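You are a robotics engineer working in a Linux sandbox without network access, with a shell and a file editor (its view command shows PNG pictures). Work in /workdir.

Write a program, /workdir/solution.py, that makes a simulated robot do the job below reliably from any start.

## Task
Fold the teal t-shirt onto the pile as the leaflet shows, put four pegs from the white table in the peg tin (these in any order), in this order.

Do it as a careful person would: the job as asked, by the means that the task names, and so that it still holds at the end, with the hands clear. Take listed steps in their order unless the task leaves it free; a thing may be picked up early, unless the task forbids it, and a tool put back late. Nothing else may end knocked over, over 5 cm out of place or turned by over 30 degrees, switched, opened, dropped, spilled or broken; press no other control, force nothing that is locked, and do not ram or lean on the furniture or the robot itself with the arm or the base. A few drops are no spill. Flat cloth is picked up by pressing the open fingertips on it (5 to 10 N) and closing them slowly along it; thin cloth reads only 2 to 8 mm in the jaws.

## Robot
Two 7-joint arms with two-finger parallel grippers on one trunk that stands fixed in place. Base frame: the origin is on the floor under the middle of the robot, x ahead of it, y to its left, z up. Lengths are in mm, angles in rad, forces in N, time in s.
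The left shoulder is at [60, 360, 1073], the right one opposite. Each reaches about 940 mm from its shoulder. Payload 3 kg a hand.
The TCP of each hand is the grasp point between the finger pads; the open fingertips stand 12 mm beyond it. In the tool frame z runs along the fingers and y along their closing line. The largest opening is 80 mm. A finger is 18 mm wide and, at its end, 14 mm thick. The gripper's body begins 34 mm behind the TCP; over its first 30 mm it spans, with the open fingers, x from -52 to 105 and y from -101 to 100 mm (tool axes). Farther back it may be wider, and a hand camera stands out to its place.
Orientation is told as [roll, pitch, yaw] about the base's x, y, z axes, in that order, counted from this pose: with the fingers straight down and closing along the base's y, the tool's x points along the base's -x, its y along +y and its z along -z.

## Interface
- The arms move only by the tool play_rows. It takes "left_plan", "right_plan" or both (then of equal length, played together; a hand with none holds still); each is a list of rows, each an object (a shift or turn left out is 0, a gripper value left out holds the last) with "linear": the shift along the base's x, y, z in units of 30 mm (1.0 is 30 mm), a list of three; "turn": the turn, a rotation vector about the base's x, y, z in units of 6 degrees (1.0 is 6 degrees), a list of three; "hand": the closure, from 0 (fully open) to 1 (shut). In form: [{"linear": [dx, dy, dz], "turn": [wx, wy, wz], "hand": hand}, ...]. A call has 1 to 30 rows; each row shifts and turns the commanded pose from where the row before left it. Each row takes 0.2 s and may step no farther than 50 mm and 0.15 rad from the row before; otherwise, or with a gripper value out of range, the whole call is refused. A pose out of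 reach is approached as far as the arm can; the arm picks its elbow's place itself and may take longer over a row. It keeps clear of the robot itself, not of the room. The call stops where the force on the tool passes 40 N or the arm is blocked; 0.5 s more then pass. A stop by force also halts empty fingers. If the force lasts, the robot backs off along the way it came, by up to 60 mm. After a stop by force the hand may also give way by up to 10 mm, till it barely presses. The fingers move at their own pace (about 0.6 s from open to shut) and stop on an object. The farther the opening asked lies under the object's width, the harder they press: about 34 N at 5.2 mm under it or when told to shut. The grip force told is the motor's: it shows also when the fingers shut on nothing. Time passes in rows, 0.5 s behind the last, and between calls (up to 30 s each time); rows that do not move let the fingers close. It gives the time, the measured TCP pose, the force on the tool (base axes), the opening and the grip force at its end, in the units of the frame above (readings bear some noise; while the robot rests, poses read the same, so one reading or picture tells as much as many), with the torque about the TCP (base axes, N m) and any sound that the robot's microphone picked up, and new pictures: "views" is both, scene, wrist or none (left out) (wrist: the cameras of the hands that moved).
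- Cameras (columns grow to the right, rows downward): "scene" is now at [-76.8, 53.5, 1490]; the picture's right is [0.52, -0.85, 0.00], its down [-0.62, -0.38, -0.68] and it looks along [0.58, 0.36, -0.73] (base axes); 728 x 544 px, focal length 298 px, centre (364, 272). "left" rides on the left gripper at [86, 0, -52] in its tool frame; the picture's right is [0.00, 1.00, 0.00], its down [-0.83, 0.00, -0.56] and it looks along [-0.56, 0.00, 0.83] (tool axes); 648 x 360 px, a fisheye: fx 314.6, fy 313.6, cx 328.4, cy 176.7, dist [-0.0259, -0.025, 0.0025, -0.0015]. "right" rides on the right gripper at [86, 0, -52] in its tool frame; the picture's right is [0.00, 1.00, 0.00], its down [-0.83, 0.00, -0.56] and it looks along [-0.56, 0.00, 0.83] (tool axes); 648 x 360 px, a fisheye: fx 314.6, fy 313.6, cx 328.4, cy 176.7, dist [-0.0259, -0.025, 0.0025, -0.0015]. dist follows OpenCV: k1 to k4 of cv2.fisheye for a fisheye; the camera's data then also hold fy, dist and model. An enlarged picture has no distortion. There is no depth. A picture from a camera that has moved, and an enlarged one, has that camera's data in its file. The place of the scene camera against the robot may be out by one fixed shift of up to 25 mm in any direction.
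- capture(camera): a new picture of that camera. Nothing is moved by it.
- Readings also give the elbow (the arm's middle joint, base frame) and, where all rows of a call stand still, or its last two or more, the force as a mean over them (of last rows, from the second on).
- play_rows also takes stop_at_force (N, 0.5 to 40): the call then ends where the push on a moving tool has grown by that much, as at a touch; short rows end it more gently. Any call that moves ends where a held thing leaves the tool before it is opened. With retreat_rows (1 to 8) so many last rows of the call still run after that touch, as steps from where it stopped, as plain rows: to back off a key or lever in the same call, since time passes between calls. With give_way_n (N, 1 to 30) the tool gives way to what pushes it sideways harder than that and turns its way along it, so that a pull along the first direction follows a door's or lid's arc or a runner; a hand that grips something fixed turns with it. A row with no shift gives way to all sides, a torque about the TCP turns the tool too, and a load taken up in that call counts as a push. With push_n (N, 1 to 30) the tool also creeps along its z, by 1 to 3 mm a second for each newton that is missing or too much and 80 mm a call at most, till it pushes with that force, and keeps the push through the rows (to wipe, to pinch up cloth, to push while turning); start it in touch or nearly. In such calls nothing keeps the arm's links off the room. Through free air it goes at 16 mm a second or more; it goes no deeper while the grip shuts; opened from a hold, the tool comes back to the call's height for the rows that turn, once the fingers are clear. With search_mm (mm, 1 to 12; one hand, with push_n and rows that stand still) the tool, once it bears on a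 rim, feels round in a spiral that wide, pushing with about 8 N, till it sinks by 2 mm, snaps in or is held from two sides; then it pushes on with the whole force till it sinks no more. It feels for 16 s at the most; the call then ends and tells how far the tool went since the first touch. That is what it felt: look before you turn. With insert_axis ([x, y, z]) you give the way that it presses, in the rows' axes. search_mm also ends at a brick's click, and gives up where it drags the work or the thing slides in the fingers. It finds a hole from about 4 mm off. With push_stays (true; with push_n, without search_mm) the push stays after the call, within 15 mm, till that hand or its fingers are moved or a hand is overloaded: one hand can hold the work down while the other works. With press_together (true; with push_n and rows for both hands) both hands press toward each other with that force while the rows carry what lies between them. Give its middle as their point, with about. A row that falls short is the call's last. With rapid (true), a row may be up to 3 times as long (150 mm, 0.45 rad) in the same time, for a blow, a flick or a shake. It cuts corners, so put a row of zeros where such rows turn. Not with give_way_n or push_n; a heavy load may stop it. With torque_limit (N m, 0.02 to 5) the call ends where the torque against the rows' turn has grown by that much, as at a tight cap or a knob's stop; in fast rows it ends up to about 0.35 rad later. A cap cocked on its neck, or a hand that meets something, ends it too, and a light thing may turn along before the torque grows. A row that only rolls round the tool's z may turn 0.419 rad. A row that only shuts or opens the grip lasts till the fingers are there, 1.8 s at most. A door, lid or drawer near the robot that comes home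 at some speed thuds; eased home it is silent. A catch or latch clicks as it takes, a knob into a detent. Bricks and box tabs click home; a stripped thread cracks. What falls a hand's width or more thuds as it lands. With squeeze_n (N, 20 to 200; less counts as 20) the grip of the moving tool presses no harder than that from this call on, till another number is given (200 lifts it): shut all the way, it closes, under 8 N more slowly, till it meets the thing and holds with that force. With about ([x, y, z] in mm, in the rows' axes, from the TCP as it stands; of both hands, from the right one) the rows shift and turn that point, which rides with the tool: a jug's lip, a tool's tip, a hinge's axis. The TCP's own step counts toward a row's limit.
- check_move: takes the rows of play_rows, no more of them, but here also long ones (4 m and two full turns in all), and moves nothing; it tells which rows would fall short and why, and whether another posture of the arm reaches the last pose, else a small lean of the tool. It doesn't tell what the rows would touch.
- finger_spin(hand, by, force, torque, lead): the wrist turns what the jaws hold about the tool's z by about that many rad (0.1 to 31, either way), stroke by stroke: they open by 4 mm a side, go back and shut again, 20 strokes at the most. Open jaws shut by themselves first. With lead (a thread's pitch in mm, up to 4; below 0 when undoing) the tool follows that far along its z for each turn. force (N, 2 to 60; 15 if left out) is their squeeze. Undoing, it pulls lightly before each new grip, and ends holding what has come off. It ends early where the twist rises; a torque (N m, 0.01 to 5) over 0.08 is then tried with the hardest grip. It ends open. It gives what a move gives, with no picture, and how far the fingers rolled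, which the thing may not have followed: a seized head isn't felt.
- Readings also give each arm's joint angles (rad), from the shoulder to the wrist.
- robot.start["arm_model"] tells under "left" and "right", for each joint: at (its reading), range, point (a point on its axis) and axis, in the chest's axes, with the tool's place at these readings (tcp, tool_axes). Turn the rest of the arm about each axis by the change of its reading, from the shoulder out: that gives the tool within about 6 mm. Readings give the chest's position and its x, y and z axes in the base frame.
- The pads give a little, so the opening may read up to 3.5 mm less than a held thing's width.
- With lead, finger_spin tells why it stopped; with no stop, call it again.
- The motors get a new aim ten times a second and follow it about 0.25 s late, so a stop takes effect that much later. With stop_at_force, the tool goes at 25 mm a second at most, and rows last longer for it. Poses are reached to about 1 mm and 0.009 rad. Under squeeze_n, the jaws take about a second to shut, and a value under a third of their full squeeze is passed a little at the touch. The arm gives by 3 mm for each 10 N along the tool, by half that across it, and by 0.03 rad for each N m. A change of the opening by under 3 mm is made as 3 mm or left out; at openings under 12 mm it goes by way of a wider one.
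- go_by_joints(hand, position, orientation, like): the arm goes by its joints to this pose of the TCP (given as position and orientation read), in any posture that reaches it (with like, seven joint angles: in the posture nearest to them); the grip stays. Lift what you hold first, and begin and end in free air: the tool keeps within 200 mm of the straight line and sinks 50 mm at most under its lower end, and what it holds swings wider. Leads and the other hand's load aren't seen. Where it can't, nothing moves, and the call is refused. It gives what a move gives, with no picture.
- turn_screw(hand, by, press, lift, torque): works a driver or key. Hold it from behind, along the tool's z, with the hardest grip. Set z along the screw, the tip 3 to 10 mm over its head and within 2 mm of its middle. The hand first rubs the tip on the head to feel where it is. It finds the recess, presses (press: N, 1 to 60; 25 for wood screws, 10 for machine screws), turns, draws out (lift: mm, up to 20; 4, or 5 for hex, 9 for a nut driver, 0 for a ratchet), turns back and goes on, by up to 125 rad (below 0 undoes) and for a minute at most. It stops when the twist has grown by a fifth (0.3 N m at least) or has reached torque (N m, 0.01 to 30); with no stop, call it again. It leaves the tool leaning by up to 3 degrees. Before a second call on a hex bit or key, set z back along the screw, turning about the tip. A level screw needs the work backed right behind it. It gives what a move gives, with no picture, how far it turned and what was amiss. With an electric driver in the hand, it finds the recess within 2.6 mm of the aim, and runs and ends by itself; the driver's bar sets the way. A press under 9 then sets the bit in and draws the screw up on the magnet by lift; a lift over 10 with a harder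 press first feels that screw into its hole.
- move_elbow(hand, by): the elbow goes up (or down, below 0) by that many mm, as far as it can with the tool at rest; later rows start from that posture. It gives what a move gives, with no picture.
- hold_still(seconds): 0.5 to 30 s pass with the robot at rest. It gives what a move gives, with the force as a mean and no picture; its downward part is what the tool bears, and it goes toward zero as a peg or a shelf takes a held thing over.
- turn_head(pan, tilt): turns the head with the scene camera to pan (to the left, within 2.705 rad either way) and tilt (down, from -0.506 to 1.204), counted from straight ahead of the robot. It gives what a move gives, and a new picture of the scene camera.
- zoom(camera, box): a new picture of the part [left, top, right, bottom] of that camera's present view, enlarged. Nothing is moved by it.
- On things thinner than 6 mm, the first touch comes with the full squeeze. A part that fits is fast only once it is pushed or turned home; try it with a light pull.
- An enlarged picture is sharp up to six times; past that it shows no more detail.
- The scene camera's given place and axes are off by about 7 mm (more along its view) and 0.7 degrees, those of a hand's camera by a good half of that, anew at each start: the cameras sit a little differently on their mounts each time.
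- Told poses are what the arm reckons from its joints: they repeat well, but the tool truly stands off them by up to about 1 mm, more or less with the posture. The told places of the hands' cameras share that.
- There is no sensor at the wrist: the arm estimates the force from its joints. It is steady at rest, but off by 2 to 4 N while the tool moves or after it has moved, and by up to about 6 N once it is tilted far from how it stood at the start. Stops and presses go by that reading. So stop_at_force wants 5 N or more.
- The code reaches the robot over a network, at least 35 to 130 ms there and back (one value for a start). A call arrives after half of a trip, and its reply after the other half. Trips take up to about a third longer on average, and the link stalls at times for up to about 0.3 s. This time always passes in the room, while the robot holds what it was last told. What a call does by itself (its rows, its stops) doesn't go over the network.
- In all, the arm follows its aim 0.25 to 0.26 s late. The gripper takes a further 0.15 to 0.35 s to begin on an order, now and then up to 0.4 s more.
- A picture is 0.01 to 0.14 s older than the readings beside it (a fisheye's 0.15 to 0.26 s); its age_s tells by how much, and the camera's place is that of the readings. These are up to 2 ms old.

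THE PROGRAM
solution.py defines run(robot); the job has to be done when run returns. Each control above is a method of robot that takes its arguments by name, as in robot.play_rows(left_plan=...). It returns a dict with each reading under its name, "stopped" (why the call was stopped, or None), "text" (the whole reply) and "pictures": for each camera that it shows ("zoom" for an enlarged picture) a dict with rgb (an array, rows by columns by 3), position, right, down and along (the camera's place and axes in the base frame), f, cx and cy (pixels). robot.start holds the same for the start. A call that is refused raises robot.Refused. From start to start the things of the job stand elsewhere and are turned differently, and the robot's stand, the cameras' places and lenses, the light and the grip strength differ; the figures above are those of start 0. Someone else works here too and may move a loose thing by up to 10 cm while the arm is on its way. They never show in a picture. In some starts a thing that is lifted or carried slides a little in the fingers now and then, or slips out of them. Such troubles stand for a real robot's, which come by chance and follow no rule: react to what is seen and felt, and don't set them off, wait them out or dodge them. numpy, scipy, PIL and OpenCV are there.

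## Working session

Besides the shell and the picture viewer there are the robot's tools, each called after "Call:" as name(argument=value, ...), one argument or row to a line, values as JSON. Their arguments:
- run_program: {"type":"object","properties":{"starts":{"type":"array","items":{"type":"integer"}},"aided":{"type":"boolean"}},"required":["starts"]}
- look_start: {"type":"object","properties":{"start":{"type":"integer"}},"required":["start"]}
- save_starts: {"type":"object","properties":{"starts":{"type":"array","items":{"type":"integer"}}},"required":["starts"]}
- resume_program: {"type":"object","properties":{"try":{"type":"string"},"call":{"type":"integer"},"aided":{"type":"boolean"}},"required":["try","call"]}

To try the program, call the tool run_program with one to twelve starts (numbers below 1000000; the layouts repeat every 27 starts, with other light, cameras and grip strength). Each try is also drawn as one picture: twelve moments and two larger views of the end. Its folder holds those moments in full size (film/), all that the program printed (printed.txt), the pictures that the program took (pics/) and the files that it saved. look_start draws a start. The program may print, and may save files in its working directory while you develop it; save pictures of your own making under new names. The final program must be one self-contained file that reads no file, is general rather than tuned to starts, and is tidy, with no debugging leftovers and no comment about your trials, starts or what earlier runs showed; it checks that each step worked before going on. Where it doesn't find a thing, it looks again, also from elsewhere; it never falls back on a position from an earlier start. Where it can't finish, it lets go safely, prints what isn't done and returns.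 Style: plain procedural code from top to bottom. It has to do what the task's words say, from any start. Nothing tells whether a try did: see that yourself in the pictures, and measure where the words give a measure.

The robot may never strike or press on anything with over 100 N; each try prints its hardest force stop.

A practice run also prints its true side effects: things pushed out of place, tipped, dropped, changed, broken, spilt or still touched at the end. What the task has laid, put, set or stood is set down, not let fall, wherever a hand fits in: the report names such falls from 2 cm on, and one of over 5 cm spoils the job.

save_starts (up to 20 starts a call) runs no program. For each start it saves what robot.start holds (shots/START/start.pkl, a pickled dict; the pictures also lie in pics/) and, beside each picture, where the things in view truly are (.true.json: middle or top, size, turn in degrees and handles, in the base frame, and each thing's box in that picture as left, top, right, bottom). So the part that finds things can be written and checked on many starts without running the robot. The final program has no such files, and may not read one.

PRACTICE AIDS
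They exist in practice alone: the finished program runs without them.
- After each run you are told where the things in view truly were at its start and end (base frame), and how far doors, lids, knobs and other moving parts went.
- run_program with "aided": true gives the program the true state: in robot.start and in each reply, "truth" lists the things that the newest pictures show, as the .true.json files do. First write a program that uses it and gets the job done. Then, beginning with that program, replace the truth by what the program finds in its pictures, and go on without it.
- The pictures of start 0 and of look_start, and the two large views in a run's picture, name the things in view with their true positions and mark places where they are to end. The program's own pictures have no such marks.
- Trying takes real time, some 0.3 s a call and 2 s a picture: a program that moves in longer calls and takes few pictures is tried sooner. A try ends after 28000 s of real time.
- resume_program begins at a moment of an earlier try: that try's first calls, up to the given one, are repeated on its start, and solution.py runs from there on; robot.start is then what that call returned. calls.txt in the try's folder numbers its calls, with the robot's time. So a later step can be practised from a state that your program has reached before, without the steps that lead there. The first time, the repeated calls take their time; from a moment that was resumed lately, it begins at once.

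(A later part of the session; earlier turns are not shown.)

```bash
cd /workdir; sed -n '/PILE/,$p' runs/067_start109/log.txt | sed -E 's/J\[[^]]*\]//g' | cut -c1-175 | head -82; echo; sed -n '/PILE/,$p' runs/066_start109/log.txt | sed -E 's/J\[[^]]*\]//g' | cut -c1-150 | grep -E "l \[9"
```

```text
[495s 29r] PILE [645.6, -346.8] 0.0 [[643.0, 486.0], [501.0, 451.0], [518.0, 372.0], [486.0, -657.0]]
[500s 34r] #33 l [643, 485, 880, 1, 0, 0] F[-1.0, 1.2, 0.0] o79.4 g0.0 
[501s 36r] #35 l [645, 485, 790, 3, 22, 1] F[-0.7, -1.5, 1.1] o39.6 g0.0 
[503s 37r] #36 l [645, 484, 757, 3, 22, 1] F[1.7, 0.5, -0.1] o39.6 g0.1 
[504s 38r] #37 l [645, 484, 757, 3, 22, 1] F[1.7, 0.5, 0.1] o15.6 g39.5 
[505s 39r] #38 l [645, 484, 797, 3, 22, 1] F[-0.5, 0.2, -1.6] o15.6 g39.9 
[508s 42r] #39 l [949, 458, 814, 7, 44, 5] F[-1.4, -2.3, 4.3] o15.6 g40.0 
[509s 44r] #40 l [949, 458, 811, 7, 45, 5] F[-1.6, -0.6, -1.0] o15.6 g40.2 stopped in row 1 (left hand): the force on the tool changed by as much as was asked; the commanded p
[510s 45r] #41 l [949, 457, 830, 7, 45, 5] F[-0.3, -1.1, -0.9] o15.6 g40.2 
[514s 49r] #42 l [390, 600, 1101, 0, 0, 0] F[-0.9, -1.4, -0.7] o15.6 g40.3 
[520s 57r] #47 l [962, 462, 824, 6, 43, 5] F[-0.9, -1.7, -2.7] o15.4 g40.0   left hand out of reach, approarow 21 (row 21: the arm is stretched; short by 32.0 mm and 0.035 rad
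[521s 58r] #48 l [959, 463, 814, 6, 43, 5] F[-0.8, 0.6, -1.1] o15.4 g40.0   left hand out of reach, approarow 1 (row 1: the arm is stretched; short by 22.0 mm and 0.017 rad)
[522s 59r] #49 l [959, 462, 830, 6, 45, 5] F[-1.7, -1.2, -0.4] o15.4 g40.3 
[526s 64r] #50 l [392, 600, 1100, 0, 0, 0] F[0.9, -1.4, -0.6] o15.4 g40.0 
[532s 73r] #55 l [961, 463, 824, 6, 43, 5] F[-0.1, 0.1, -1.6] o15.4 g39.8   left hand out of reach, approarow 21 (row 21: the arm is stretched; short by 32.0 mm and 0.035 rad)
[533s 74r] #56 l [960, 462, 815, 6, 43, 5] F[-0.3, -2.8, 0.8] o15.4 g40.1   left hand out of reach, approarow 1 (row 1: the arm is stretched; short by 22.0 mm and 0.017 rad)
[534s 75r] #57 l [960, 462, 815, 6, 43, 5] F[-0.4, -2.8, 0.9] o29.5 g0.0 
[536s 76r] #58 l [958, 462, 830, 7, 45, 5] F[-2.0, -2.4, -1.3] o29.5 g0.1 
[540s 79r] #59 l [390, 601, 1100, 0, 0, 0] F[-1.0, -0.9, -1.0] o29.5 g0.1 
[543s 84r] #64 l [501, 450, 881, 10, 0, 0] F[0.3, 0.5, 0.1] o80.1 g0.2 
[545s 86r] #66 l [504, 451, 791, 12, 22, 4] F[-0.7, -1.4, 0.4] o40.0 g0.1 
[547s 87r] #67 l [502, 450, 755, 12, 21, 5] F[-1.0, -0.7, -0.4] o40.0 g0.1 
[548s 88r] #68 l [502, 450, 755, 12, 21, 5] F[-1.0, -0.7, -0.4] o15.6 g40.2 
[549s 89r] #69 l [502, 450, 798, 12, 21, 5] F[-1.0, -0.4, -0.6] o15.6 g40.2 
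[553s 94r] #70 l [957, 480, 813, 7, 43, 6] F[-0.6, -2.9, -0.2] o15.6 g40.2   left hand out of reach, approarow 15 (row 15: the arm is stretched; short by 31.0 mm and 0.017 rad
[554s 95r] #71 l [957, 480, 812, 7, 43, 6] F[0.0, -1.8, -0.1] o15.6 g39.9  stopped in row 1 (left hand): the force on the tool changed by as much as was asked; the commanded p
[555s 97r] #72 l [957, 480, 831, 7, 45, 6] F[0.3, -0.3, -0.4] o15.6 g40.1 
[559s 101r] #73 l [390, 600, 1100, 0, 0, 0] F[-0.3, -1.5, -0.5] o15.6 g39.6 
[565s 112r] #78 l [958, 487, 826, 6, 42, 6] F[1.0, -1.9, -0.2] o15.6 g39.8   left hand out of reach, approarow 21 (row 21: the arm is stretched; short by 33.0 mm and 0.035 rad
[566s 114r] #79 l [957, 487, 816, 6, 43, 6] F[1.4, -0.9, -0.1] o15.6 g39.7   left hand out of reach, approarow 1 (row 1: the arm is stretched; short by 22.0 mm and 0.017 rad)
[567s 115r] #80 l [956, 488, 830, 6, 44, 6] F[-0.5, -2.9, 0.0] o15.6 g40.1 
[570s 119r] #81 l [391, 599, 1100, -1, 0, 0] F[1.0, -1.4, 0.7] o15.6 g39.7 
[576s 131r] #86 l [958, 489, 827, 6, 42, 5] F[-0.1, 0.2, -1.3] o15.6 g40.1   left hand out of reach, approarow 21 (row 21: the arm is stretched; short by 35.0 mm and 0.035 rad
[578s 132r] #87 l [956, 489, 817, 6, 43, 6] F[-1.3, -0.9, 1.0] o15.6 g40.0   left hand out of reach, approarow 1 (row 1: the arm is stretched; short by 23.0 mm and 0.017 rad)
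[578s 133r] #88 l [956, 489, 816, 6, 42, 6] F[-0.6, -2.0, 1.9] o29.7 g0.0 
[579s 134r] #89 l [956, 489, 831, 7, 45, 6] F[-1.1, -1.6, -0.1] o29.7 g0.0 
[583s 136r] #90 l [390, 599, 1099, 0, 0, 0] F[-1.5, -1.3, 0.0] o29.7 g0.0 
[586s 142r] #95 l [519, 372, 880, 0, -1, 0] F[-1.3, 0.0, 0.5] o80.1 g0.1 
[588s 144r] #97 l [520, 372, 790, 2, 22, 1] F[-0.6, -0.6, -0.6] o40.0 g0.1 
[590s 146r] #98 l [519, 372, 756, 2, 22, 1] F[-2.8, -1.6, -0.7] o40.0 g0.0 
[591s 147r] #99 l [519, 372, 756, 2, 22, 1] F[-2.2, -0.9, -0.9] o15.6 g40.0 
[592s 148r] #100 l [519, 372, 798, 2, 22, 1] F[2.2, -1.2, 0.4] o15.6 g40.3 
[596s 153r] #101 l [960, 451, 812, 6, 43, 4] F[0.8, -2.3, -1.1] o15.6 g40.0   left hand out of reach, approarow 15 (row 15: the arm is stretched; short by 33.0 mm and 0.035 ra
[597s 154r] #102 l [958, 451, 805, 6, 44, 4] F[-2.0, -1.2, -1.7] o15.6 g39.6   left hand out of reach, approarow 1 (row 1: the arm is stretched; short by 18.0 mm and 0.017 rad
[598s 155r] #103 l [958, 451, 829, 6, 44, 4] F[-1.1, -1.7, -0.6] o15.6 g39.9 
[602s 160r] #104 l [391, 599, 1101, 0, 0, 0] F[-0.5, -1.1, -0.8] o15.6 g40.4 
[608s 169r] #109 l [962, 467, 829, 6, 42, 4] F[-0.8, -2.8, 0.4] o15.4 g39.5   left hand out of reach, approarow 20 (row 20: the arm is stretched; short by 5.0 mm and 0.0 rad)
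[609s 171r] #110 l [959, 467, 818, 6, 43, 4] F[-1.0, -0.8, -0.9] o15.4 g39.4   left hand out of reach, approarow 1 (row 1: the arm is stretched; short by 24.0 mm and 0.017 rad
[610s 172r] #111 l [958, 467, 831, 6, 45, 5] F[-0.8, 0.2, -1.7] o15.4 g40.1 
[614s 176r] #112 l [390, 600, 1100, 0, 0, 0] F[-0.6, -1.9, -0.2] o15.4 g40.2 
[620s 185r] #117 l [962, 467, 829, 6, 42, 5] F[-0.7, -0.6, 0.0] o15.4 g39.8   left hand out of reach, approarow 20 (row 20: the arm is stretched; short by 7.0 mm and 0.0 rad)
[621s 186r] #118 l [959, 466, 818, 6, 42, 5] F[0.7, -0.2, -1.3] o15.4 g40.1   left hand out of reach, approarow 1 (row 1: the arm is stretched; short by 23.0 mm and 0.017 rad)
[622s 187r] #119 l [959, 466, 818, 6, 42, 5] F[0.7, -0.2, -1.2] o30.4 g0.1 
[623s 187r] #120 l [960, 466, 831, 6, 45, 5] F[0.8, -1.0, -0.7] o30.4 g0.0 
[628s 190r] #121 l [390, 600, 1099, 0, 0, 0] F[-0.8, 0.1, -1.3] o30.4 g0.0 
[631s 196r] #126 r [486, -658, 880, -2, 0, 0] F[0.2, 0.3, 1.5] o79.6 g0.0 
[632s 198r] #128 r [485, -655, 790, -4, 0, 0] F[-0.2, 0.0, 0.9] o39.6 g0.2 
[634s 199r] #129 r [485, -654, 756, -4, 0, 0] F[1.1, -0.8, -0.5] o39.6 g0.0 
[635s 200r] #130 r [485, -654, 756, -4, 0, 0] F[0.9, -0.8, -0.3] o15.4 g40.0 
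[636s 201r] #131 r [484, -655, 798, -4, 0, 0] F[-0.2, -0.7, 0.5] o15.4 g40.4 
[641s 206r] #132 r [487, -126, 798, 29, 0, 0] F[0.9, -0.9, -0.2] o15.4 g40.0 
[643s 209r] #133 r [486, -126, 756, 29, 0, 0] F[-0.2, -1.4, 2.8] o15.4 g40.0 
[644s 210r] #134 r [486, -126, 756, 29, 0, 0] F[-0.1, -1.4, 1.3] o29.5 g0.0 
[645s 210r] #135 r [486, -126, 830, 29, 0, 0] F[0.0, -0.7, -0.8] o29.5 g0.0 
[649s 213r] #136 r [390, -600, 1101, 0, 0, 0] F[-0.5, -1.6, -0.7] o29.5 g0.0 
[656s 219r] #142 l [487, -127, 880, -150, 0, 0] F[1.2, 1.1, -1.3] o79.9 g0.0 
[658s 222r] #144 l [489, -126, 790, -151, -19, -11] F[0.3, 0.8, -0.8] o39.8 g0.0  
[660s 223r] #145 l [491, -127, 757, -151, -19, -10] F[1.0, 0.7, 0.9] o39.8 g0.1 
[661s 224r] #146 l [491, -127, 757, -151, -20, -10] F[0.4, 1.9, 0.4] o15.4 g39.8  
[662s 225r] #147 l [491, -127, 798, -151, -20, -11] F[-0.2, -0.1, 0.7] o15.4 g39.8  
[668s 231r] #148 l [958, 444, 812, -4, 40, 5] F[-0.6, -0.1, -1.5] o15.2 g40.7   left hand out of reach, approarow 23 (row 23: the arm is stretched; short by 19.0 mm and 0.07 r
[668s 232r] #149 l [957, 444, 804, -4, 41, 5] F[1.3, -1.8, -2.2] o15.2 g39.7   left hand out of reach, approarow 1 (row 1: the arm is stretched; short by 18.0 mm and 0.035 rad
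[670s 233r] #150 l [957, 444, 830, -4, 45, 5] F[-0.7, -1.1, -2.7] o15.2 g40.0 
[673s 236r] #151 l [390, 599, 1099, 0, 0, 0] F[-0.7, -0.7, 0.3] o15.2 g39.7 
[679s 245r] #156 l [958, 489, 828, 7, 42, 6] F[-0.1, 0.3, 0.2] o15.2 g39.9   left hand out of reach, approarow 20 (row 20: the arm is stretched; short by 4.0 mm and 0.0 rad)
[680s 246r] #157 l [956, 489, 817, 6, 43, 6] F[-1.5, -1.6, 1.3] o15.2 g39.9   left hand out of reach, approarow 1 (row 1: the arm is stretched; short by 23.0 mm and 0.017 rad)
[681s 247r] #158 l [956, 489, 829, 6, 45, 6] F[0.4, -0.1, 0.2] o15.2 g39.9 
[685s 251r] #159 l [391, 600, 1101, 0, 0, 0] F[0.2, 0.3, -0.7] o15.0 g40.0 
[691s 260r] #164 l [958, 490, 829, 7, 42, 6] F[-1.2, -1.2, -0.9] o15.0 g39.1   left hand out of reach, approarow 20 (row 20: the arm is stretched; short by 5.0 mm and 0.0 rad)
[692s 261r] #165 l [956, 490, 818, 7, 43, 6] F[0.1, -2.2, 0.8] o15.0 g40.0   left hand out of reach, approarow 1 (row 1: the arm is stretched; short by 23.0 mm and 0.017 rad)
[693s 262r] #166 l [956, 490, 818, 7, 42, 6] F[0.2, -2.2, 0.8] o29.9 g0.0 
[695s 263r] #167 l [956, 489, 830, 7, 44, 6] F[-2.9, -2.2, -0.1] o29.9 g0.0 

[525s 1234r] #51 l [950, 458, 811, 7, 45, 5] F[-0.5, -2.2, -0.8] o15.6 g40.1 
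[527s 1236r] #52 l [950, 457, 774, 7, 45, 5] F[-1.5, -1.0, 0.8] o15.6 g40.1  stopped in row 2 (left hand): the force on the tool changed by as much as
[528s 1237r] #53 l [949, 458, 774, 7, 45, 5] F[-1.2, -1.7, 0.0] o29.7 g0.1 
[529s 1238r] #54 l [948, 458, 830, 7, 45, 5] F[-1.8, -2.5, -0.4] o29.7 g0.0 
[545s 1258r] #66 l [946, 483, 810, 7, 45, 6] F[-1.1, -1.2, -0.6] o15.4 g39.9 
[547s 1261r] #67 l [946, 484, 775, 7, 45, 6] F[0.1, -2.3, 1.5] o15.4 g39.9  stopped in row 2 (left hand): the force on the tool changed by as much as 
[548s 1263r] #68 l [945, 484, 775, 7, 45, 6] F[1.5, -2.6, 1.5] o29.5 g0.1 
[549s 1264r] #69 l [945, 484, 829, 7, 45, 6] F[-1.0, -1.7, -0.6] o29.5 g0.1 
[567s 1286r] #81 l [951, 458, 810, 7, 45, 5] F[-1.9, -1.1, 0.8] o15.4 g40.2 
[569s 1289r] #82 l [952, 462, 784, 7, 45, 5] F[-0.2, 0.1, 0.0] o15.4 g39.9  stopped in row 2 (left hand): the force on the tool changed by as much as 
[570s 1290r] #83 l [952, 461, 785, 7, 45, 5] F[-1.8, 0.3, -0.1] o30.6 g0.0 
[571s 1291r] #84 l [952, 462, 830, 7, 45, 5] F[-2.7, -0.9, -1.2] o30.6 g0.1 
[596s 1318r] #97 l [947, 483, 836, 7, 45, 6] F[-0.9, -1.7, 0.4] o15.4 g40.3 
[597s 1320r] #98 l [946, 483, 811, 7, 45, 6] F[0.8, -1.4, 0.5] o15.4 g40.0 
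[599s 1324r] #99 l [948, 484, 791, 7, 45, 6] F[-0.1, -2.6, -1.3] o15.4 g39.3  stopped in row 2 (left hand): the force on the tool changed by as much a
[600s 1327r] #100 l [948, 484, 791, 8, 45, 6] F[-0.8, -2.4, 1.0] o30.4 g0.1 
[601s 1328r] #101 l [948, 483, 829, 7, 45, 6] F[-0.4, -1.7, 0.1] o30.4 g0.1 
```

View /workdir/runs/067_start109/film.png

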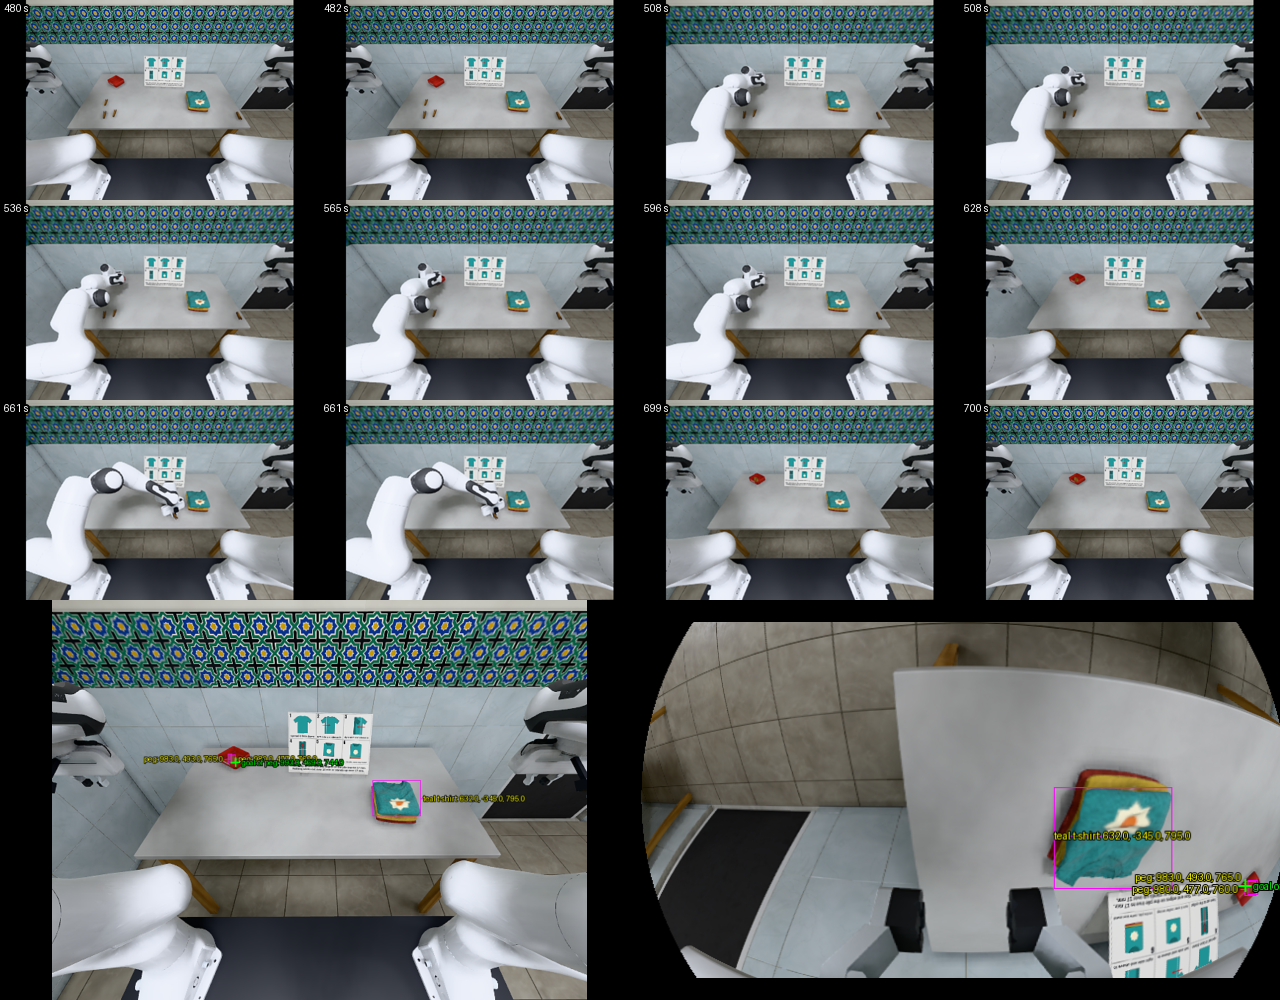

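```bash
cd /workdir; cmp solution.py dev/final_F.py && echo same; wc -l solution.py; cat src/50_pegs.py
```

```text
same
1546 solution.py

# ---------------------------------------------------------------- pegs

def holds_peg(hand):
    return 5 < reading(hand, "opening") < 26


def peg_yaw(hand, peg):
    """The yaw along a peg that suits the wrist, or the opposite one if the hand's camera would come down on the full pile."""
    yaw = easy_yaw(hand, peg["middle"], peg["angle"])
    if state["loaded"] and within(peg["middle"] - 105 * heading(yaw), state["pile"], FULL_PILE, 30):
        return easy_yaw(hand, peg["middle"], yaw + 180, 360)
    return yaw


def pick_peg(hand, peg, lean=0.0):
    """Take a peg across its middle, with the fingers leaning along it by that angle."""
    for _ in range(3):
        move({hand: [raised(hand, 880), at(peg["middle"], 880, peg_yaw(hand, peg), opening=80)]})
        close = find_pegs(photo(hand), grid(peg["middle"], 150, 1.0), 1.0)
        close = [other for other in close if other["free"]]
        if not close:
            state["passed_over"].append(peg["middle"])
            return False
        expected, peg = peg, min(close, key=lambda other: distance(other["middle"], peg["middle"]))
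        if distance(peg["middle"], expected["middle"]) < 15:
            break
    yaw = peg_yaw(hand, peg)
    leaning = lean * heading(yaw)
    move({hand: [at(peg["middle"], TABLE + 50, yaw, leaning, 40)]})
    if move({hand: [at(peg["middle"], TABLE + 16, yaw, leaning)]}, stop_at_force=15):
        set_jaws([hand], 0, squeeze_n=40)
    move({hand: [raised(hand, PEG_CARRY)]}, step=25)
    if not holds_peg(hand):
        set_jaws([hand], 60)
    return holds_peg(hand)


def worth_a_try(peg):
    """Whether the hand's camera has not already looked twice in vain for this peg."""
    return sum(distance(peg["middle"], place) < 20 for place in state["passed_over"]) < 2


def carry_peg(hand, pose):
    """Carry the peg to above its place, as low as the things on the way allow."""
    start = pose_now(hand)
    way = start[:2] + np.linspace(0, 1, 40)[:, None] * (pose[:2] - start[:2])
    height = on_map(state["heights"], way).max()
    move({hand: [raised(hand, height), np.r_[pose[:2], max(height, pose[2]), pose[3:]], pose]}, step=35)
    return holds_peg(hand)


def set_peg_down(hand, floor, highest):
    """Lower the peg till it rests, and let go unless it rests too high."""
    pose = pose_now(hand)
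    move({hand: [np.r_[pose[:2], floor + 16, pose[3:]]]}, stop_at_force=7)
    rests = reading(hand, "position")[2] < highest
    if rests:
        set_jaws([hand], 30)
    move({hand: [raised(hand, 830)]}, step=20)
    return rests


def shift_peg(hand, peg, spot):
    """Lay a peg on another spot of the table."""
    if pick_peg(hand, peg) and carry_peg(hand, at(spot, PEG_CARRY, easy_yaw(hand, spot, bearing(spot - SHOULDER[hand])))):
        set_peg_down(hand, TABLE, np.inf)


def peg_into_tin(peg, count):
    """Lay a peg in the tin; the pegs go side by side in two layers."""
    def place():
        outward = unit(state["tin"]["middle"] - SHOULDER["left"])
        spot = state["tin"]["middle"] - 6 * outward + (13 if count % 2 else -13) * leftward(outward)
        pose = with_reach("left", at(spot, TABLE + 30, bearing(outward)))
        pose[2] = TABLE + 70
        return pose

    if not pick_peg("left", peg, min(22, np.linalg.norm(place()[4:6]))):
        return False
    for attempt in range(3):
        if not carry_peg("left", place()):
            return False
        if set_peg_down("left", TABLE + 4, TABLE + 52 + 20 * attempt):
            return True
        state["tin"] = locate("tin", "red", find_tin, survey()[0])
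    return False


def free_spot(allowed, near):
    """The allowed spot with room for a peg and the fingers that is nearest to a place."""
    for room in (75, 60, 48):
        spots = MAP[allowed & (state["room"] > room)]
        if len(spots):
            return spots[np.argmin(np.linalg.norm(spots - near, axis=1))]
    return None


def hand_over_spot(peg):
    """A spot for a peg that both hands reach, far enough from the full pile for the gripper's body."""
    beside_pile = within(MAP, state["pile"], FULL_PILE, 130 * state["loaded"])
    return free_spot(in_reach("left", MAP) & in_reach("right", MAP) & ~beside_pile, peg["middle"])


def clear_pegs(area, hands=HANDS):
    """Move the pegs that can be taken out of an area of the map, to the tin's side where they can get there."""
    state["passed_over"] = []
    for _ in range(12):
        pegs = [peg for peg in survey(hands)[1] if peg["free"] and worth_a_try(peg) and on_map(area, peg["middle"])
                and any(reaches(hand, peg["middle"], 10) for hand in hands)]
        if not pegs:
            return
        peg = max(pegs, key=lambda other: other["middle"][1])
        spots = {hand: free_spot(in_reach(hand, MAP) & ~area, [500, 450 * SIDE[hand]]) for hand in hands}
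        hand = next((hand for hand in hands if spots[hand] is not None), None)
        if hand is None:
            return
        if not reaches(hand, peg["middle"], 10):
            hand = HANDS[hand == "left"]
            spots[hand] = hand_over_spot(peg)
        if spots[hand] is None:
            return
        shift_peg(hand, peg, spots[hand])


def loose_pegs(expected):
    """The pegs on the table; if some are expected and the scene camera shows none, they are sought from above."""
    seen, pegs = survey()
    state["tin"] = locate("tin", "red", find_tin, seen)

    def whole(found):
        return [peg for peg in found if peg["misfit"] < 12 and worth_a_try(peg)
                and not within(peg["middle"], state["tin"], TIN) and not within(peg["middle"], state["pile"], FULL_PILE)]

    if expected and not whole(pegs):
        pegs = [peg for picture in views_from_above() for peg in find_pegs(picture, MAP, MAP_STEP) if peg["free"]]
    return whole(pegs)


def pegs_into_tin():
    """Put the pegs in the tin; those on the far side of the table are first laid within the left hand's reach."""
    count, state["passed_over"] = 0, []
    for _ in range(20):
        pegs = loose_pegs(count < 4)
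        if not pegs:
            break
        peg = max(pegs, key=lambda other: other["middle"][1])
        if reaches("left", peg["middle"], 15):
            count += peg_into_tin(peg, count)
        elif reaches("right", peg["middle"], 25) and hand_over_spot(peg) is not None:
            shift_peg("right", peg, hand_over_spot(peg))
        else:
            break
    if count < 4 or pegs:
        raise GiveUp("%d were laid in it and %d are seen on the table" % (count, len(pegs)))
```

```bash
cd /workdir; ls runs | tail -8; cat runs/067_start109/log.txt | head -80; echo; cat runs/067_start109/calls.txt | head -70; cat /tmp/x9a.py; cat /tmp/x9b.py
```

```text
065_start117
065_start118
065_start119
065_start122
065_start125
065_start127
066_start109
067_start109
[481s 1r] #1 l [390, 600, 1100, 0, 0, 0] F[1.2, -0.1, -1.9] o53.5 g0.1 r [390, -600, 1100, 0, 0, 0] F[0.1, 0.4, 1.1] o79.6 g0.0 
[485s 5r] #3 l [480, 330, 880, 32, -28, -17] F[0.0, -0.3, -1.5] o79.4 g0.0 r [480, -330, 880, -31, -28, 17] F[-1.0, -1.8, -0.8] o79.6 g0.0 
[487s 9r] #8 l [590, 160, 880, 14, -30, -7] F[-0.2, 0.6, 0.5] o79.4 g0.0 r [590, -160, 881, -14, -30, 7] F[-0.3, 0.9, -0.1] o79.6 g0.0 
[489s 13r] #13 l [441, 141, 1020, 16, -29, -8] F[-1.1, -1.1, 1.6] o79.4 g0.1 r [441, -140, 1019, -16, -30, 8] F[-1.9, 0.4, -0.4] o79.6 g0.1 
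[491s 18r] #18 l [430, 140, 881, 16, -37, -11] F[-1.4, -1.5, 0.4] o79.4 g0.0 r [430, -140, 880, -16, -37, 11] F[-0.1, -1.6, 0.4] o79.6 g0.0 
[495s 23r] #23 l [389, 600, 1100, 0, 0, 0] F[-0.4, -0.5, 1.6] o79.4 g0.0 r [390, -599, 1101, 0, 0, 0] F[-0.3, -1.1, -1.1] o79.6 g0.1 
[495s 29r] PILE [645.6, -346.8] 0.0 [[643.0, 486.0], [501.0, 451.0], [518.0, 372.0], [486.0, -657.0]]
[500s 34r] #33 l [643, 485, 880, 1, 0, 0] F[-1.0, 1.2, 0.0] o79.4 g0.0 
[501s 36r] #35 l [645, 485, 790, 3, 22, 1] F[-0.7, -1.5, 1.1] o39.6 g0.0 
[503s 37r] #36 l [645, 484, 757, 3, 22, 1] F[1.7, 0.5, -0.1] o39.6 g0.1 
[504s 38r] #37 l [645, 484, 757, 3, 22, 1] F[1.7, 0.5, 0.1] o15.6 g39.5 
[505s 39r] #38 l [645, 484, 797, 3, 22, 1] F[-0.5, 0.2, -1.6] o15.6 g39.9 
[508s 42r] #39 l [949, 458, 814, 7, 44, 5] F[-1.4, -2.3, 4.3] o15.6 g40.0 
[509s 44r] #40 l [949, 458, 811, 7, 45, 5] F[-1.6, -0.6, -1.0] o15.6 g40.2 stopped in row 1 (left hand): the force on the tool changed by as much as was asked; the commanded pose now li
[510s 45r] #41 l [949, 457, 830, 7, 45, 5] F[-0.3, -1.1, -0.9] o15.6 g40.2 
[514s 49r] #42 l [390, 600, 1101, 0, 0, 0] F[-0.9, -1.4, -0.7] o15.6 g40.3 
[520s 57r] #47 l [962, 462, 824, 6, 43, 5] F[-0.9, -1.7, -2.7] o15.4 g40.0 J[-0.1, 1.5, -0.1, 0.5, 0.1, 0.4, -0.1]  left hand out of reach, approarow 21 (row 21: the arm is stretched; short by 32.0 mm and 0.035 rad)
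[521s 58r] #48 l [959, 463, 814, 6, 43, 5] F[-0.8, 0.6, -1.1] o15.4 g40.0 J[-0.1, 1.5, -0.0, 0.5, 0.0, 0.3, -0.0]  left hand out of reach, approarow 1 (row 1: the arm is stretched; short by 22.0 mm and 0.017 rad)
[522s 59r] #49 l [959, 462, 830, 6, 45, 5] F[-1.7, -1.2, -0.4] o15.4 g40.3 
[526s 64r] #50 l [392, 600, 1100, 0, 0, 0] F[0.9, -1.4, -0.6] o15.4 g40.0 
[532s 73r] #55 l [961, 463, 824, 6, 43, 5] F[-0.1, 0.1, -1.6] o15.4 g39.8 J[-0.1, 1.5, -0.0, 0.5, 0.0, 0.4, -0.0]  left hand out of reach, approarow 21 (row 21: the arm is stretched; short by 32.0 mm and 0.035 rad)
[533s 74r] #56 l [960, 462, 815, 6, 43, 5] F[-0.3, -2.8, 0.8] o15.4 g40.1 J[-0.1, 1.5, -0.0, 0.5, 0.0, 0.4, -0.0]  left hand out of reach, approarow 1 (row 1: the arm is stretched; short by 22.0 mm and 0.017 rad)
[534s 75r] #57 l [960, 462, 815, 6, 43, 5] F[-0.4, -2.8, 0.9] o29.5 g0.0 
[536s 76r] #58 l [958, 462, 830, 7, 45, 5] F[-2.0, -2.4, -1.3] o29.5 g0.1 
[540s 79r] #59 l [390, 601, 1100, 0, 0, 0] F[-1.0, -0.9, -1.0] o29.5 g0.1 
[543s 84r] #64 l [501, 450, 881, 10, 0, 0] F[0.3, 0.5, 0.1] o80.1 g0.2 
[545s 86r] #66 l [504, 451, 791, 12, 22, 4] F[-0.7, -1.4, 0.4] o40.0 g0.1 
[547s 87r] #67 l [502, 450, 755, 12, 21, 5] F[-1.0, -0.7, -0.4] o40.0 g0.1 
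[548s 88r] #68 l [502, 450, 755, 12, 21, 5] F[-1.0, -0.7, -0.4] o15.6 g40.2 
[549s 89r] #69 l [502, 450, 798, 12, 21, 5] F[-1.0, -0.4, -0.6] o15.6 g40.2 
[553s 94r] #70 l [957, 480, 813, 7, 43, 6] F[-0.6, -2.9, -0.2] o15.6 g40.2 J[-0.2, 1.6, 0.1, 0.5, -0.1, 0.4, 0.0]  left hand out of reach, approarow 15 (row 15: the arm is stretched; short by 31.0 mm and 0.017 rad)
[554s 95r] #71 l [957, 480, 812, 7, 43, 6] F[0.0, -1.8, -0.1] o15.6 g39.9 J[-0.2, 1.6, 0.1, 0.4, -0.1, 0.4, 0.0] stopped in row 1 (left hand): the force on the tool changed by as much as was asked; the commanded pose now li left hand out of reach, approarow 1 (row 1: the arm is stretched; short by 18.0 mm and 0.0 rad)
[555s 97r] #72 l [957, 480, 831, 7, 45, 6] F[0.3, -0.3, -0.4] o15.6 g40.1 
[559s 101r] #73 l [390, 600, 1100, 0, 0, 0] F[-0.3, -1.5, -0.5] o15.6 g39.6 
[565s 112r] #78 l [958, 487, 826, 6, 42, 6] F[1.0, -1.9, -0.2] o15.6 g39.8 J[-0.2, 1.6, 0.0, 0.4, -0.0, 0.4, -0.0]  left hand out of reach, approarow 21 (row 21: the arm is stretched; short by 33.0 mm and 0.035 rad)
[566s 114r] #79 l [957, 487, 816, 6, 43, 6] F[1.4, -0.9, -0.1] o15.6 g39.7 J[-0.2, 1.5, 0.0, 0.5, -0.0, 0.4, -0.0]  left hand out of reach, approarow 1 (row 1: the arm is stretched; short by 22.0 mm and 0.017 rad)
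[567s 115r] #80 l [956, 488, 830, 6, 44, 6] F[-0.5, -2.9, 0.0] o15.6 g40.1 
[570s 119r] #81 l [391, 599, 1100, -1, 0, 0] F[1.0, -1.4, 0.7] o15.6 g39.7 
[576s 131r] #86 l [958, 489, 827, 6, 42, 5] F[-0.1, 0.2, -1.3] o15.6 g40.1 J[-0.1, 1.5, 0.0, 0.5, 0.0, 0.4, -0.1]  left hand out of reach, approarow 21 (row 21: the arm is stretched; short by 35.0 mm and 0.035 rad)
[578s 132r] #87 l [956, 489, 817, 6, 43, 6] F[-1.3, -0.9, 1.0] o15.6 g40.0 J[-0.1, 1.5, 0.0, 0.5, 0.0, 0.3, -0.1]  left hand out of reach, approarow 1 (row 1: the arm is stretched; short by 23.0 mm and 0.017 rad)
[578s 133r] #88 l [956, 489, 816, 6, 42, 6] F[-0.6, -2.0, 1.9] o29.7 g0.0 
[579s 134r] #89 l [956, 489, 831, 7, 45, 6] F[-1.1, -1.6, -0.1] o29.7 g0.0 
[583s 136r] #90 l [390, 599, 1099, 0, 0, 0] F[-1.5, -1.3, 0.0] o29.7 g0.0 
[586s 142r] #95 l [519, 372, 880, 0, -1, 0] F[-1.3, 0.0, 0.5] o80.1 g0.1 
[588s 144r] #97 l [520, 372, 790, 2, 22, 1] F[-0.6, -0.6, -0.6] o40.0 g0.1 
[590s 146r] #98 l [519, 372, 756, 2, 22, 1] F[-2.8, -1.6, -0.7] o40.0 g0.0 
[591s 147r] #99 l [519, 372, 756, 2, 22, 1] F[-2.2, -0.9, -0.9] o15.6 g40.0 
[592s 148r] #100 l [519, 372, 798, 2, 22, 1] F[2.2, -1.2, 0.4] o15.6 g40.3 
[596s 153r] #101 l [960, 451, 812, 6, 43, 4] F[0.8, -2.3, -1.1] o15.6 g40.0 J[-0.1, 1.5, 0.0, 0.5, -0.0, 0.3, 0.0]  left hand out of reach, approarow 15 (row 15: the arm is stretched; short by 33.0 mm and 0.035 rad)
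[597s 154r] #102 l [958, 451, 805, 6, 44, 4] F[-2.0, -1.2, -1.7] o15.6 g39.6 J[-0.1, 1.5, 0.0, 0.6, -0.0, 0.3, 0.0]  left hand out of reach, approarow 1 (row 1: the arm is stretched; short by 18.0 mm and 0.017 rad)
[598s 155r] #103 l [958, 451, 829, 6, 44, 4] F[-1.1, -1.7, -0.6] o15.6 g39.9 
[602s 160r] #104 l [391, 599, 1101, 0, 0, 0] F[-0.5, -1.1, -0.8] o15.6 g40.4 
[608s 169r] #109 l [962, 467, 829, 6, 42, 4] F[-0.8, -2.8, 0.4] o15.4 g39.5 J[-0.1, 1.5, 0.0, 0.5, 0.0, 0.4, -0.0]  left hand out of reach, approarow 20 (row 20: the arm is stretched; short by 5.0 mm and 0.0 rad)
[609s 171r] #110 l [959, 467, 818, 6, 43, 4] F[-1.0, -0.8, -0.9] o15.4 g39.4 J[-0.1, 1.5, 0.0, 0.5, 0.0, 0.4, -0.0]  left hand out of reach, approarow 1 (row 1: the arm is stretched; short by 24.0 mm and 0.017 rad)
[610s 172r] #111 l [958, 467, 831, 6, 45, 5] F[-0.8, 0.2, -1.7] o15.4 g40.1 
[614s 176r] #112 l [390, 600, 1100, 0, 0, 0] F[-0.6, -1.9, -0.2] o15.4 g40.2 
[620s 185r] #117 l [962, 467, 829, 6, 42, 5] F[-0.7, -0.6, 0.0] o15.4 g39.8 J[-0.1, 1.5, 0.0, 0.5, 0.0, 0.4, -0.0]  left hand out of reach, approarow 20 (row 20: the arm is stretched; short by 7.0 mm and 0.0 rad)
[621s 186r] #118 l [959, 466, 818, 6, 42, 5] F[0.7, -0.2, -1.3] o15.4 g40.1 J[-0.1, 1.5, 0.0, 0.5, 0.0, 0.4, -0.0]  left hand out of reach, approarow 1 (row 1: the arm is stretched; short by 23.0 mm and 0.017 rad)
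[622s 187r] #119 l [959, 466, 818, 6, 42, 5] F[0.7, -0.2, -1.2] o30.4 g0.1 
[623s 187r] #120 l [960, 466, 831, 6, 45, 5] F[0.8, -1.0, -0.7] o30.4 g0.0 
[628s 190r] #121 l [390, 600, 1099, 0, 0, 0] F[-0.8, 0.1, -1.3] o30.4 g0.0 
[631s 196r] #126 r [486, -658, 880, -2, 0, 0] F[0.2, 0.3, 1.5] o79.6 g0.0 
[632s 198r] #128 r [485, -655, 790, -4, 0, 0] F[-0.2, 0.0, 0.9] o39.6 g0.2 
[634s 199r] #129 r [485, -654, 756, -4, 0, 0] F[1.1, -0.8, -0.5] o39.6 g0.0 
[635s 200r] #130 r [485, -654, 756, -4, 0, 0] F[0.9, -0.8, -0.3] o15.4 g40.0 
[636s 201r] #131 r [484, -655, 798, -4, 0, 0] F[-0.2, -0.7, 0.5] o15.4 g40.4 
[641s 206r] #132 r [487, -126, 798, 29, 0, 0] F[0.9, -0.9, -0.2] o15.4 g40.0 
[643s 209r] #133 r [486, -126, 756, 29, 0, 0] F[-0.2, -1.4, 2.8] o15.4 g40.0 
[644s 210r] #134 r [486, -126, 756, 29, 0, 0] F[-0.1, -1.4, 1.3] o29.5 g0.0 
[645s 210r] #135 r [486, -126, 830, 29, 0, 0] F[0.0, -0.7, -0.8] o29.5 g0.0 
[649s 213r] #136 r [390, -600, 1101, 0, 0, 0] F[-0.5, -1.6, -0.7] o29.5 g0.0 
[656s 219r] #142 l [487, -127, 880, -150, 0, 0] F[1.2, 1.1, -1.3] o79.9 g0.0 
[658s 222r] #144 l [489, -126, 790, -151, -19, -11] F[0.3, 0.8, -0.8] o39.8 g0.0 J[0.2, 0.9, 0.6, 1.7, -0.2, 0.8, -1.8] 
[660s 223r] #145 l [491, -127, 757, -151, -19, -10] F[1.0, 0.7, 0.9] o39.8 g0.1 
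[661s 224r] #146 l [491, -127, 757, -151, -20, -10] F[0.4, 1.9, 0.4] o15.4 g39.8 J[0.2, 1.0, 0.6, 1.7, -0.2, 0.8, -1.8] 
[662s 225r] #147 l [491, -127, 798, -151, -20, -11] F[-0.2, -0.1, 0.7] o15.4 g39.8 J[0.2, 0.9, 0.6, 1.7, -0.2, 0.8, -1.8] 
[668s 231r] #148 l [958, 444, 812, -4, 40, 5] F[-0.6, -0.1, -1.5] o15.2 g40.7 J[-0.1, 1.5, -0.1, 0.5, 0.1, 0.4, -0.2]  left hand out of reach, approarow 23 (row 23: the arm is stretched; short by 19.0 mm and 0.07 rad)
[668s 232r] #149 l [957, 444, 804, -4, 41, 5] F[1.3, -1.8, -2.2] o15.2 g39.7 J[-0.1, 1.5, -0.1, 0.5, 0.1, 0.4, -0.2]  left hand out of reach, approarow 1 (row 1: the arm is stretched; short by 18.0 mm and 0.035 rad)
[670s 233r] #150 l [957, 444, 830, -4, 45, 5] F[-0.7, -1.1, -2.7] o15.2 g40.0 
[673s 236r] #151 l [390, 599, 1099, 0, 0, 0] F[-0.7, -0.7, 0.3] o15.2 g39.7 

1 3.0 s play_rows
2 4.1 s turn_head
3 6.5 s play_rows
4 6.5 s capture
5 6.5 s zoom
6 6.6 s capture
7 6.7 s zoom
8 8.2 s play_rows
9 8.2 s capture
10 8.3 s zoom
11 8.4 s capture
12 8.4 s zoom
13 10.7 s play_rows
14 10.8 s capture
15 10.8 s zoom
16 10.9 s capture
17 10.9 s zoom
18 12.3 s play_rows
19 12.3 s capture
20 12.3 s zoom
21 12.4 s capture
22 12.4 s zoom
23 16.4 s play_rows
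24 18.5 s go_by_joints
25 20.8 s go_by_joints
26 21.4 s zoom
27 21.5 s zoom
28 21.5 s zoom
29 22.2 s zoom
30 22.3 s zoom
31 22.5 s zoom
32 22.6 s zoom
33 22.6 s zoom
34 26.2 s play_rows
35 26.3 s capture
36 27.6 s play_rows
37 29.5 s play_rows
38 30.9 s play_rows
39 31.8 s play_rows
40 34.3 s play_rows
41 36.9 s play_rows
42 38.1 s play_rows
43 39.4 s play_rows
44 42.0 s play_rows
45 42.0 s zoom
46 42.0 s zoom
47 42.1 s zoom
48 47.6 s play_rows
49 47.6 s capture
50 48.8 s play_rows
51 50.7 s play_rows
52 52.0 s play_rows
53 53.0 s play_rows
54 58.3 s play_rows
55 61.0 s play_rows
56 62.1 s play_rows
57 63.5 s play_rows
58 66.0 s play_rows
59 66.0 s zoom
60 66.1 s zoom
61 66.1 s zoom
62 66.7 s capture
63 66.9 s zoom
64 70.8 s play_rows
65 70.8 s capture
66 72.1 s play_rows
67 74.8 s play_rows
68 76.6 s play_rows
69 77.3 s play_rows
70 80.8 s play_rows
def begin(robot):
    state.update(robot=robot,readings=dict(robot.start),opening={h:float(robot.start[h+'_opening']) for h in HANDS},white={},steps=[],loaded=True,mounts={c:np.zeros(6) for c in('scene',*HANDS)})
    calibrate(); seen,pegs=survey(); state['tin']=locate('tin','red',find_tin,seen)
    state['pile']={'middle':np.array([640.,-340.]),'angle':-10.}; look_at_pile(); state['home']=state['pile']; state['passed_over']=[]
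    log('PILE',state['pile']['middle'],state['pile']['angle'],[p['middle'].round().tolist() for p in pegs]); return pegs
def run(robot):
    begin(robot); pegs_into_tin(); park(*HANDS); print('pegs done')
def begin(robot):
    state.update(robot=robot,readings=dict(robot.start),opening={h:float(robot.start[h+'_opening']) for h in HANDS},white={},steps=[],loaded=True,mounts={c:np.zeros(6) for c in('scene',*HANDS)})
    calibrate(); seen,pegs=survey(); state['tin']=locate('tin','red',find_tin,seen)
    state['pile']={'middle':np.array([640.,-340.]),'angle':-10.}; look_at_pile(); state['home']=state['pile']; state['passed_over']=[]
    log('PILE',state['pile']['middle'],state['pile']['angle'],[p['middle'].round().tolist() for p in pegs]); return pegs
def run(robot):
    pegs=begin(robot)
    shift_peg('right',min(pegs,key=lambda p:p['middle'][1]),np.array([456.,-316.]))
    pegs_into_tin(); park(*HANDS); print('pegs done')
```

```bash
cd /workdir; grep -n "^TIN\|^TABLE\|^PEG_CARRY\|^FULL_PILE" solution.py; grep -n -A22 "^def with_reach" solution.py; grep -n -B2 -A8 '"heights"\] =' solution.py | head -40; grep -E "l \[9[0-9][0-9]," runs/066_start109/log.txt | cut -c1-150; ls runs/067_start109 runs/067_start109/pics | head -60
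```

```text
12:TABLE = 740.0
23:FULL_PILE = (212.0, 178.0, 66.0)
26:TIN = (137.0, 117.0, 45.0)
28:PEG_CARRY = TABLE + 58
137:def with_reach(hand, pose, spare=0):
138-    """The pose, leaned outward as far as the distance asks, and kept within the wrist's ranges."""
139-    outward = unit(pose[:2] - SHOULDER[hand])
140-    lean = pose[4:6] @ outward
141-    needed = next((a for a in np.arange(lean, 45) if wrist_distance(hand, pose, a) < 706), max(lean, 45))
142-    needed = min(needed, 13 - spare + 0.072 * (distance(pose, SHOULDER[hand]) - 300) + 0.08 * (pose[2] - 760))
143-    middle = bearing(outward) - 45 * SIDE[hand]
144-    return np.r_[pose[:3], np.clip(pose[3], middle - 158, middle + 158), pose[4:6] + (needed - lean) * outward, pose[6]]
145-
146-
147-def move(ways, step=45.0, **options):
148-    """Take the hands through their waypoints together. Tells whether they got to the end."""
149-    paths = {}
150-    for hand, way in ways.items():
151-        paths[hand] = [pose_now(hand)]
152-        for pose in way:
153-            paths[hand].append(with_reach(hand, np.where(np.isnan(pose), paths[hand][-1], pose)))
154-    legs = [np.diff(path, axis=0) for path in paths.values()]
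155-    counts = np.max([np.maximum(np.linalg.norm(d[:, :3], axis=1) / step, np.linalg.norm(d[:, 3:6], axis=1) / 8)
156-                     for d in legs], axis=0)
157-    counts = np.maximum(1, np.ceil(counts - 1e-6)).astype(int)
158-    plans = {}
159-    for hand, path in paths.items():
544-    clear = usable(MAP) & ~on_table(MAP, 600) & (along > state["ends"][0]) & (along < state["ends"][1])
545-    state["room"] = gap_to(~clear | ndimage.binary_fill_holes(things))
546:    state["heights"] = np.select([gap_to(opened(seen["teal"], 3) & usable(MAP)) < 100,
547-                                  gap_to(opened(seen["red"] | seen["yellow"], 3) & usable(MAP)) < 60],
548-                                 [TABLE + 120, TABLE + 72], PEG_CARRY)
549-    return seen, pegs
550-
551-
552-def locate(name, colour, finder, seen):
553-    """Find the pile or the tin: roughly in the table's map and then in an enlarged picture, or else from above."""
554-    for part in blobs(opened(seen[colour], 4) & usable(MAP), 800)[:3]:
[525s 1234r] #51 l [950, 458, 811, 7, 45, 5] F[-0.5, -2.2, -0.8] o15.6 g40.1 
[527s 1236r] #52 l [950, 457, 774, 7, 45, 5] F[-1.5, -1.0, 0.8] o15.6 g40.1 J[-0.1, 1.6, -0.1, 0.5, 0.1, 0.3, -0.0] stopped in row 2 (left hand): the 
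[528s 1237r] #53 l [949, 458, 774, 7, 45, 5] F[-1.2, -1.7, 0.0] o29.7 g0.1 
[529s 1238r] #54 l [948, 458, 830, 7, 45, 5] F[-1.8, -2.5, -0.4] o29.7 g0.0 
[545s 1258r] #66 l [946, 483, 810, 7, 45, 6] F[-1.1, -1.2, -0.6] o15.4 g39.9 
[547s 1261r] #67 l [946, 484, 775, 7, 45, 6] F[0.1, -2.3, 1.5] o15.4 g39.9 J[-0.2, 1.6, 0.0, 0.6, -0.0, 0.2, -0.0] stopped in row 2 (left hand): the f
[548s 1263r] #68 l [945, 484, 775, 7, 45, 6] F[1.5, -2.6, 1.5] o29.5 g0.1 
[549s 1264r] #69 l [945, 484, 829, 7, 45, 6] F[-1.0, -1.7, -0.6] o29.5 g0.1 
[567s 1286r] #81 l [951, 458, 810, 7, 45, 5] F[-1.9, -1.1, 0.8] o15.4 g40.2 
[569s 1289r] #82 l [952, 462, 784, 7, 45, 5] F[-0.2, 0.1, 0.0] o15.4 g39.9 J[-0.2, 1.6, 0.2, 0.5, -0.3, 0.3, 0.1] stopped in row 2 (left hand): the fo
[570s 1290r] #83 l [952, 461, 785, 7, 45, 5] F[-1.8, 0.3, -0.1] o30.6 g0.0 
[571s 1291r] #84 l [952, 462, 830, 7, 45, 5] F[-2.7, -0.9, -1.2] o30.6 g0.1 
[596s 1318r] #97 l [947, 483, 836, 7, 45, 6] F[-0.9, -1.7, 0.4] o15.4 g40.3 
[597s 1320r] #98 l [946, 483, 811, 7, 45, 6] F[0.8, -1.4, 0.5] o15.4 g40.0 
[599s 1324r] #99 l [948, 484, 791, 7, 45, 6] F[-0.1, -2.6, -1.3] o15.4 g39.3 J[-0.3, 1.6, 0.5, 0.6, -0.8, 0.3, 0.3] stopped in row 2 (left hand): the 
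[600s 1327r] #100 l [948, 484, 791, 8, 45, 6] F[-0.8, -2.4, 1.0] o30.4 g0.1 
[601s 1328r] #101 l [948, 483, 829, 7, 45, 6] F[-0.4, -1.7, 0.1] o30.4 g0.1 
runs/067_start109:
calls.txt
film
film.png
log.txt
pics
printed.txt
solution.py

runs/067_start109/pics:
314_zoom.json
314_zoom.png
316_scene.json
316_scene.png
318_left.json
318_left.png
319_zoom.json
319_zoom.png
320_right.json
320_right.png
321_zoom.json
321_zoom.png
323_left.json
323_left.png
324_zoom.json
324_zoom.png
325_right.json
325_right.png
326_zoom.json
326_zoom.png
328_left.json
328_left.png
329_zoom.json
329_zoom.png
330_right.json
330_right.png
331_zoom.json
331_zoom.png
333_left.json
333_left.png
334_zoom.json
334_zoom.png
335_right.json
335_right.png
336_zoom.json
336_zoom.png
338_zoom.json
338_zoom.png
339_zoom.json
339_zoom.png
340_zoom.json
340_zoom.png
341_zoom.json
341_zoom.png
342_zoom.json
342_zoom.png
343_zoom.json
343_zoom.png
344_zoom.json
344_zoom.png
```

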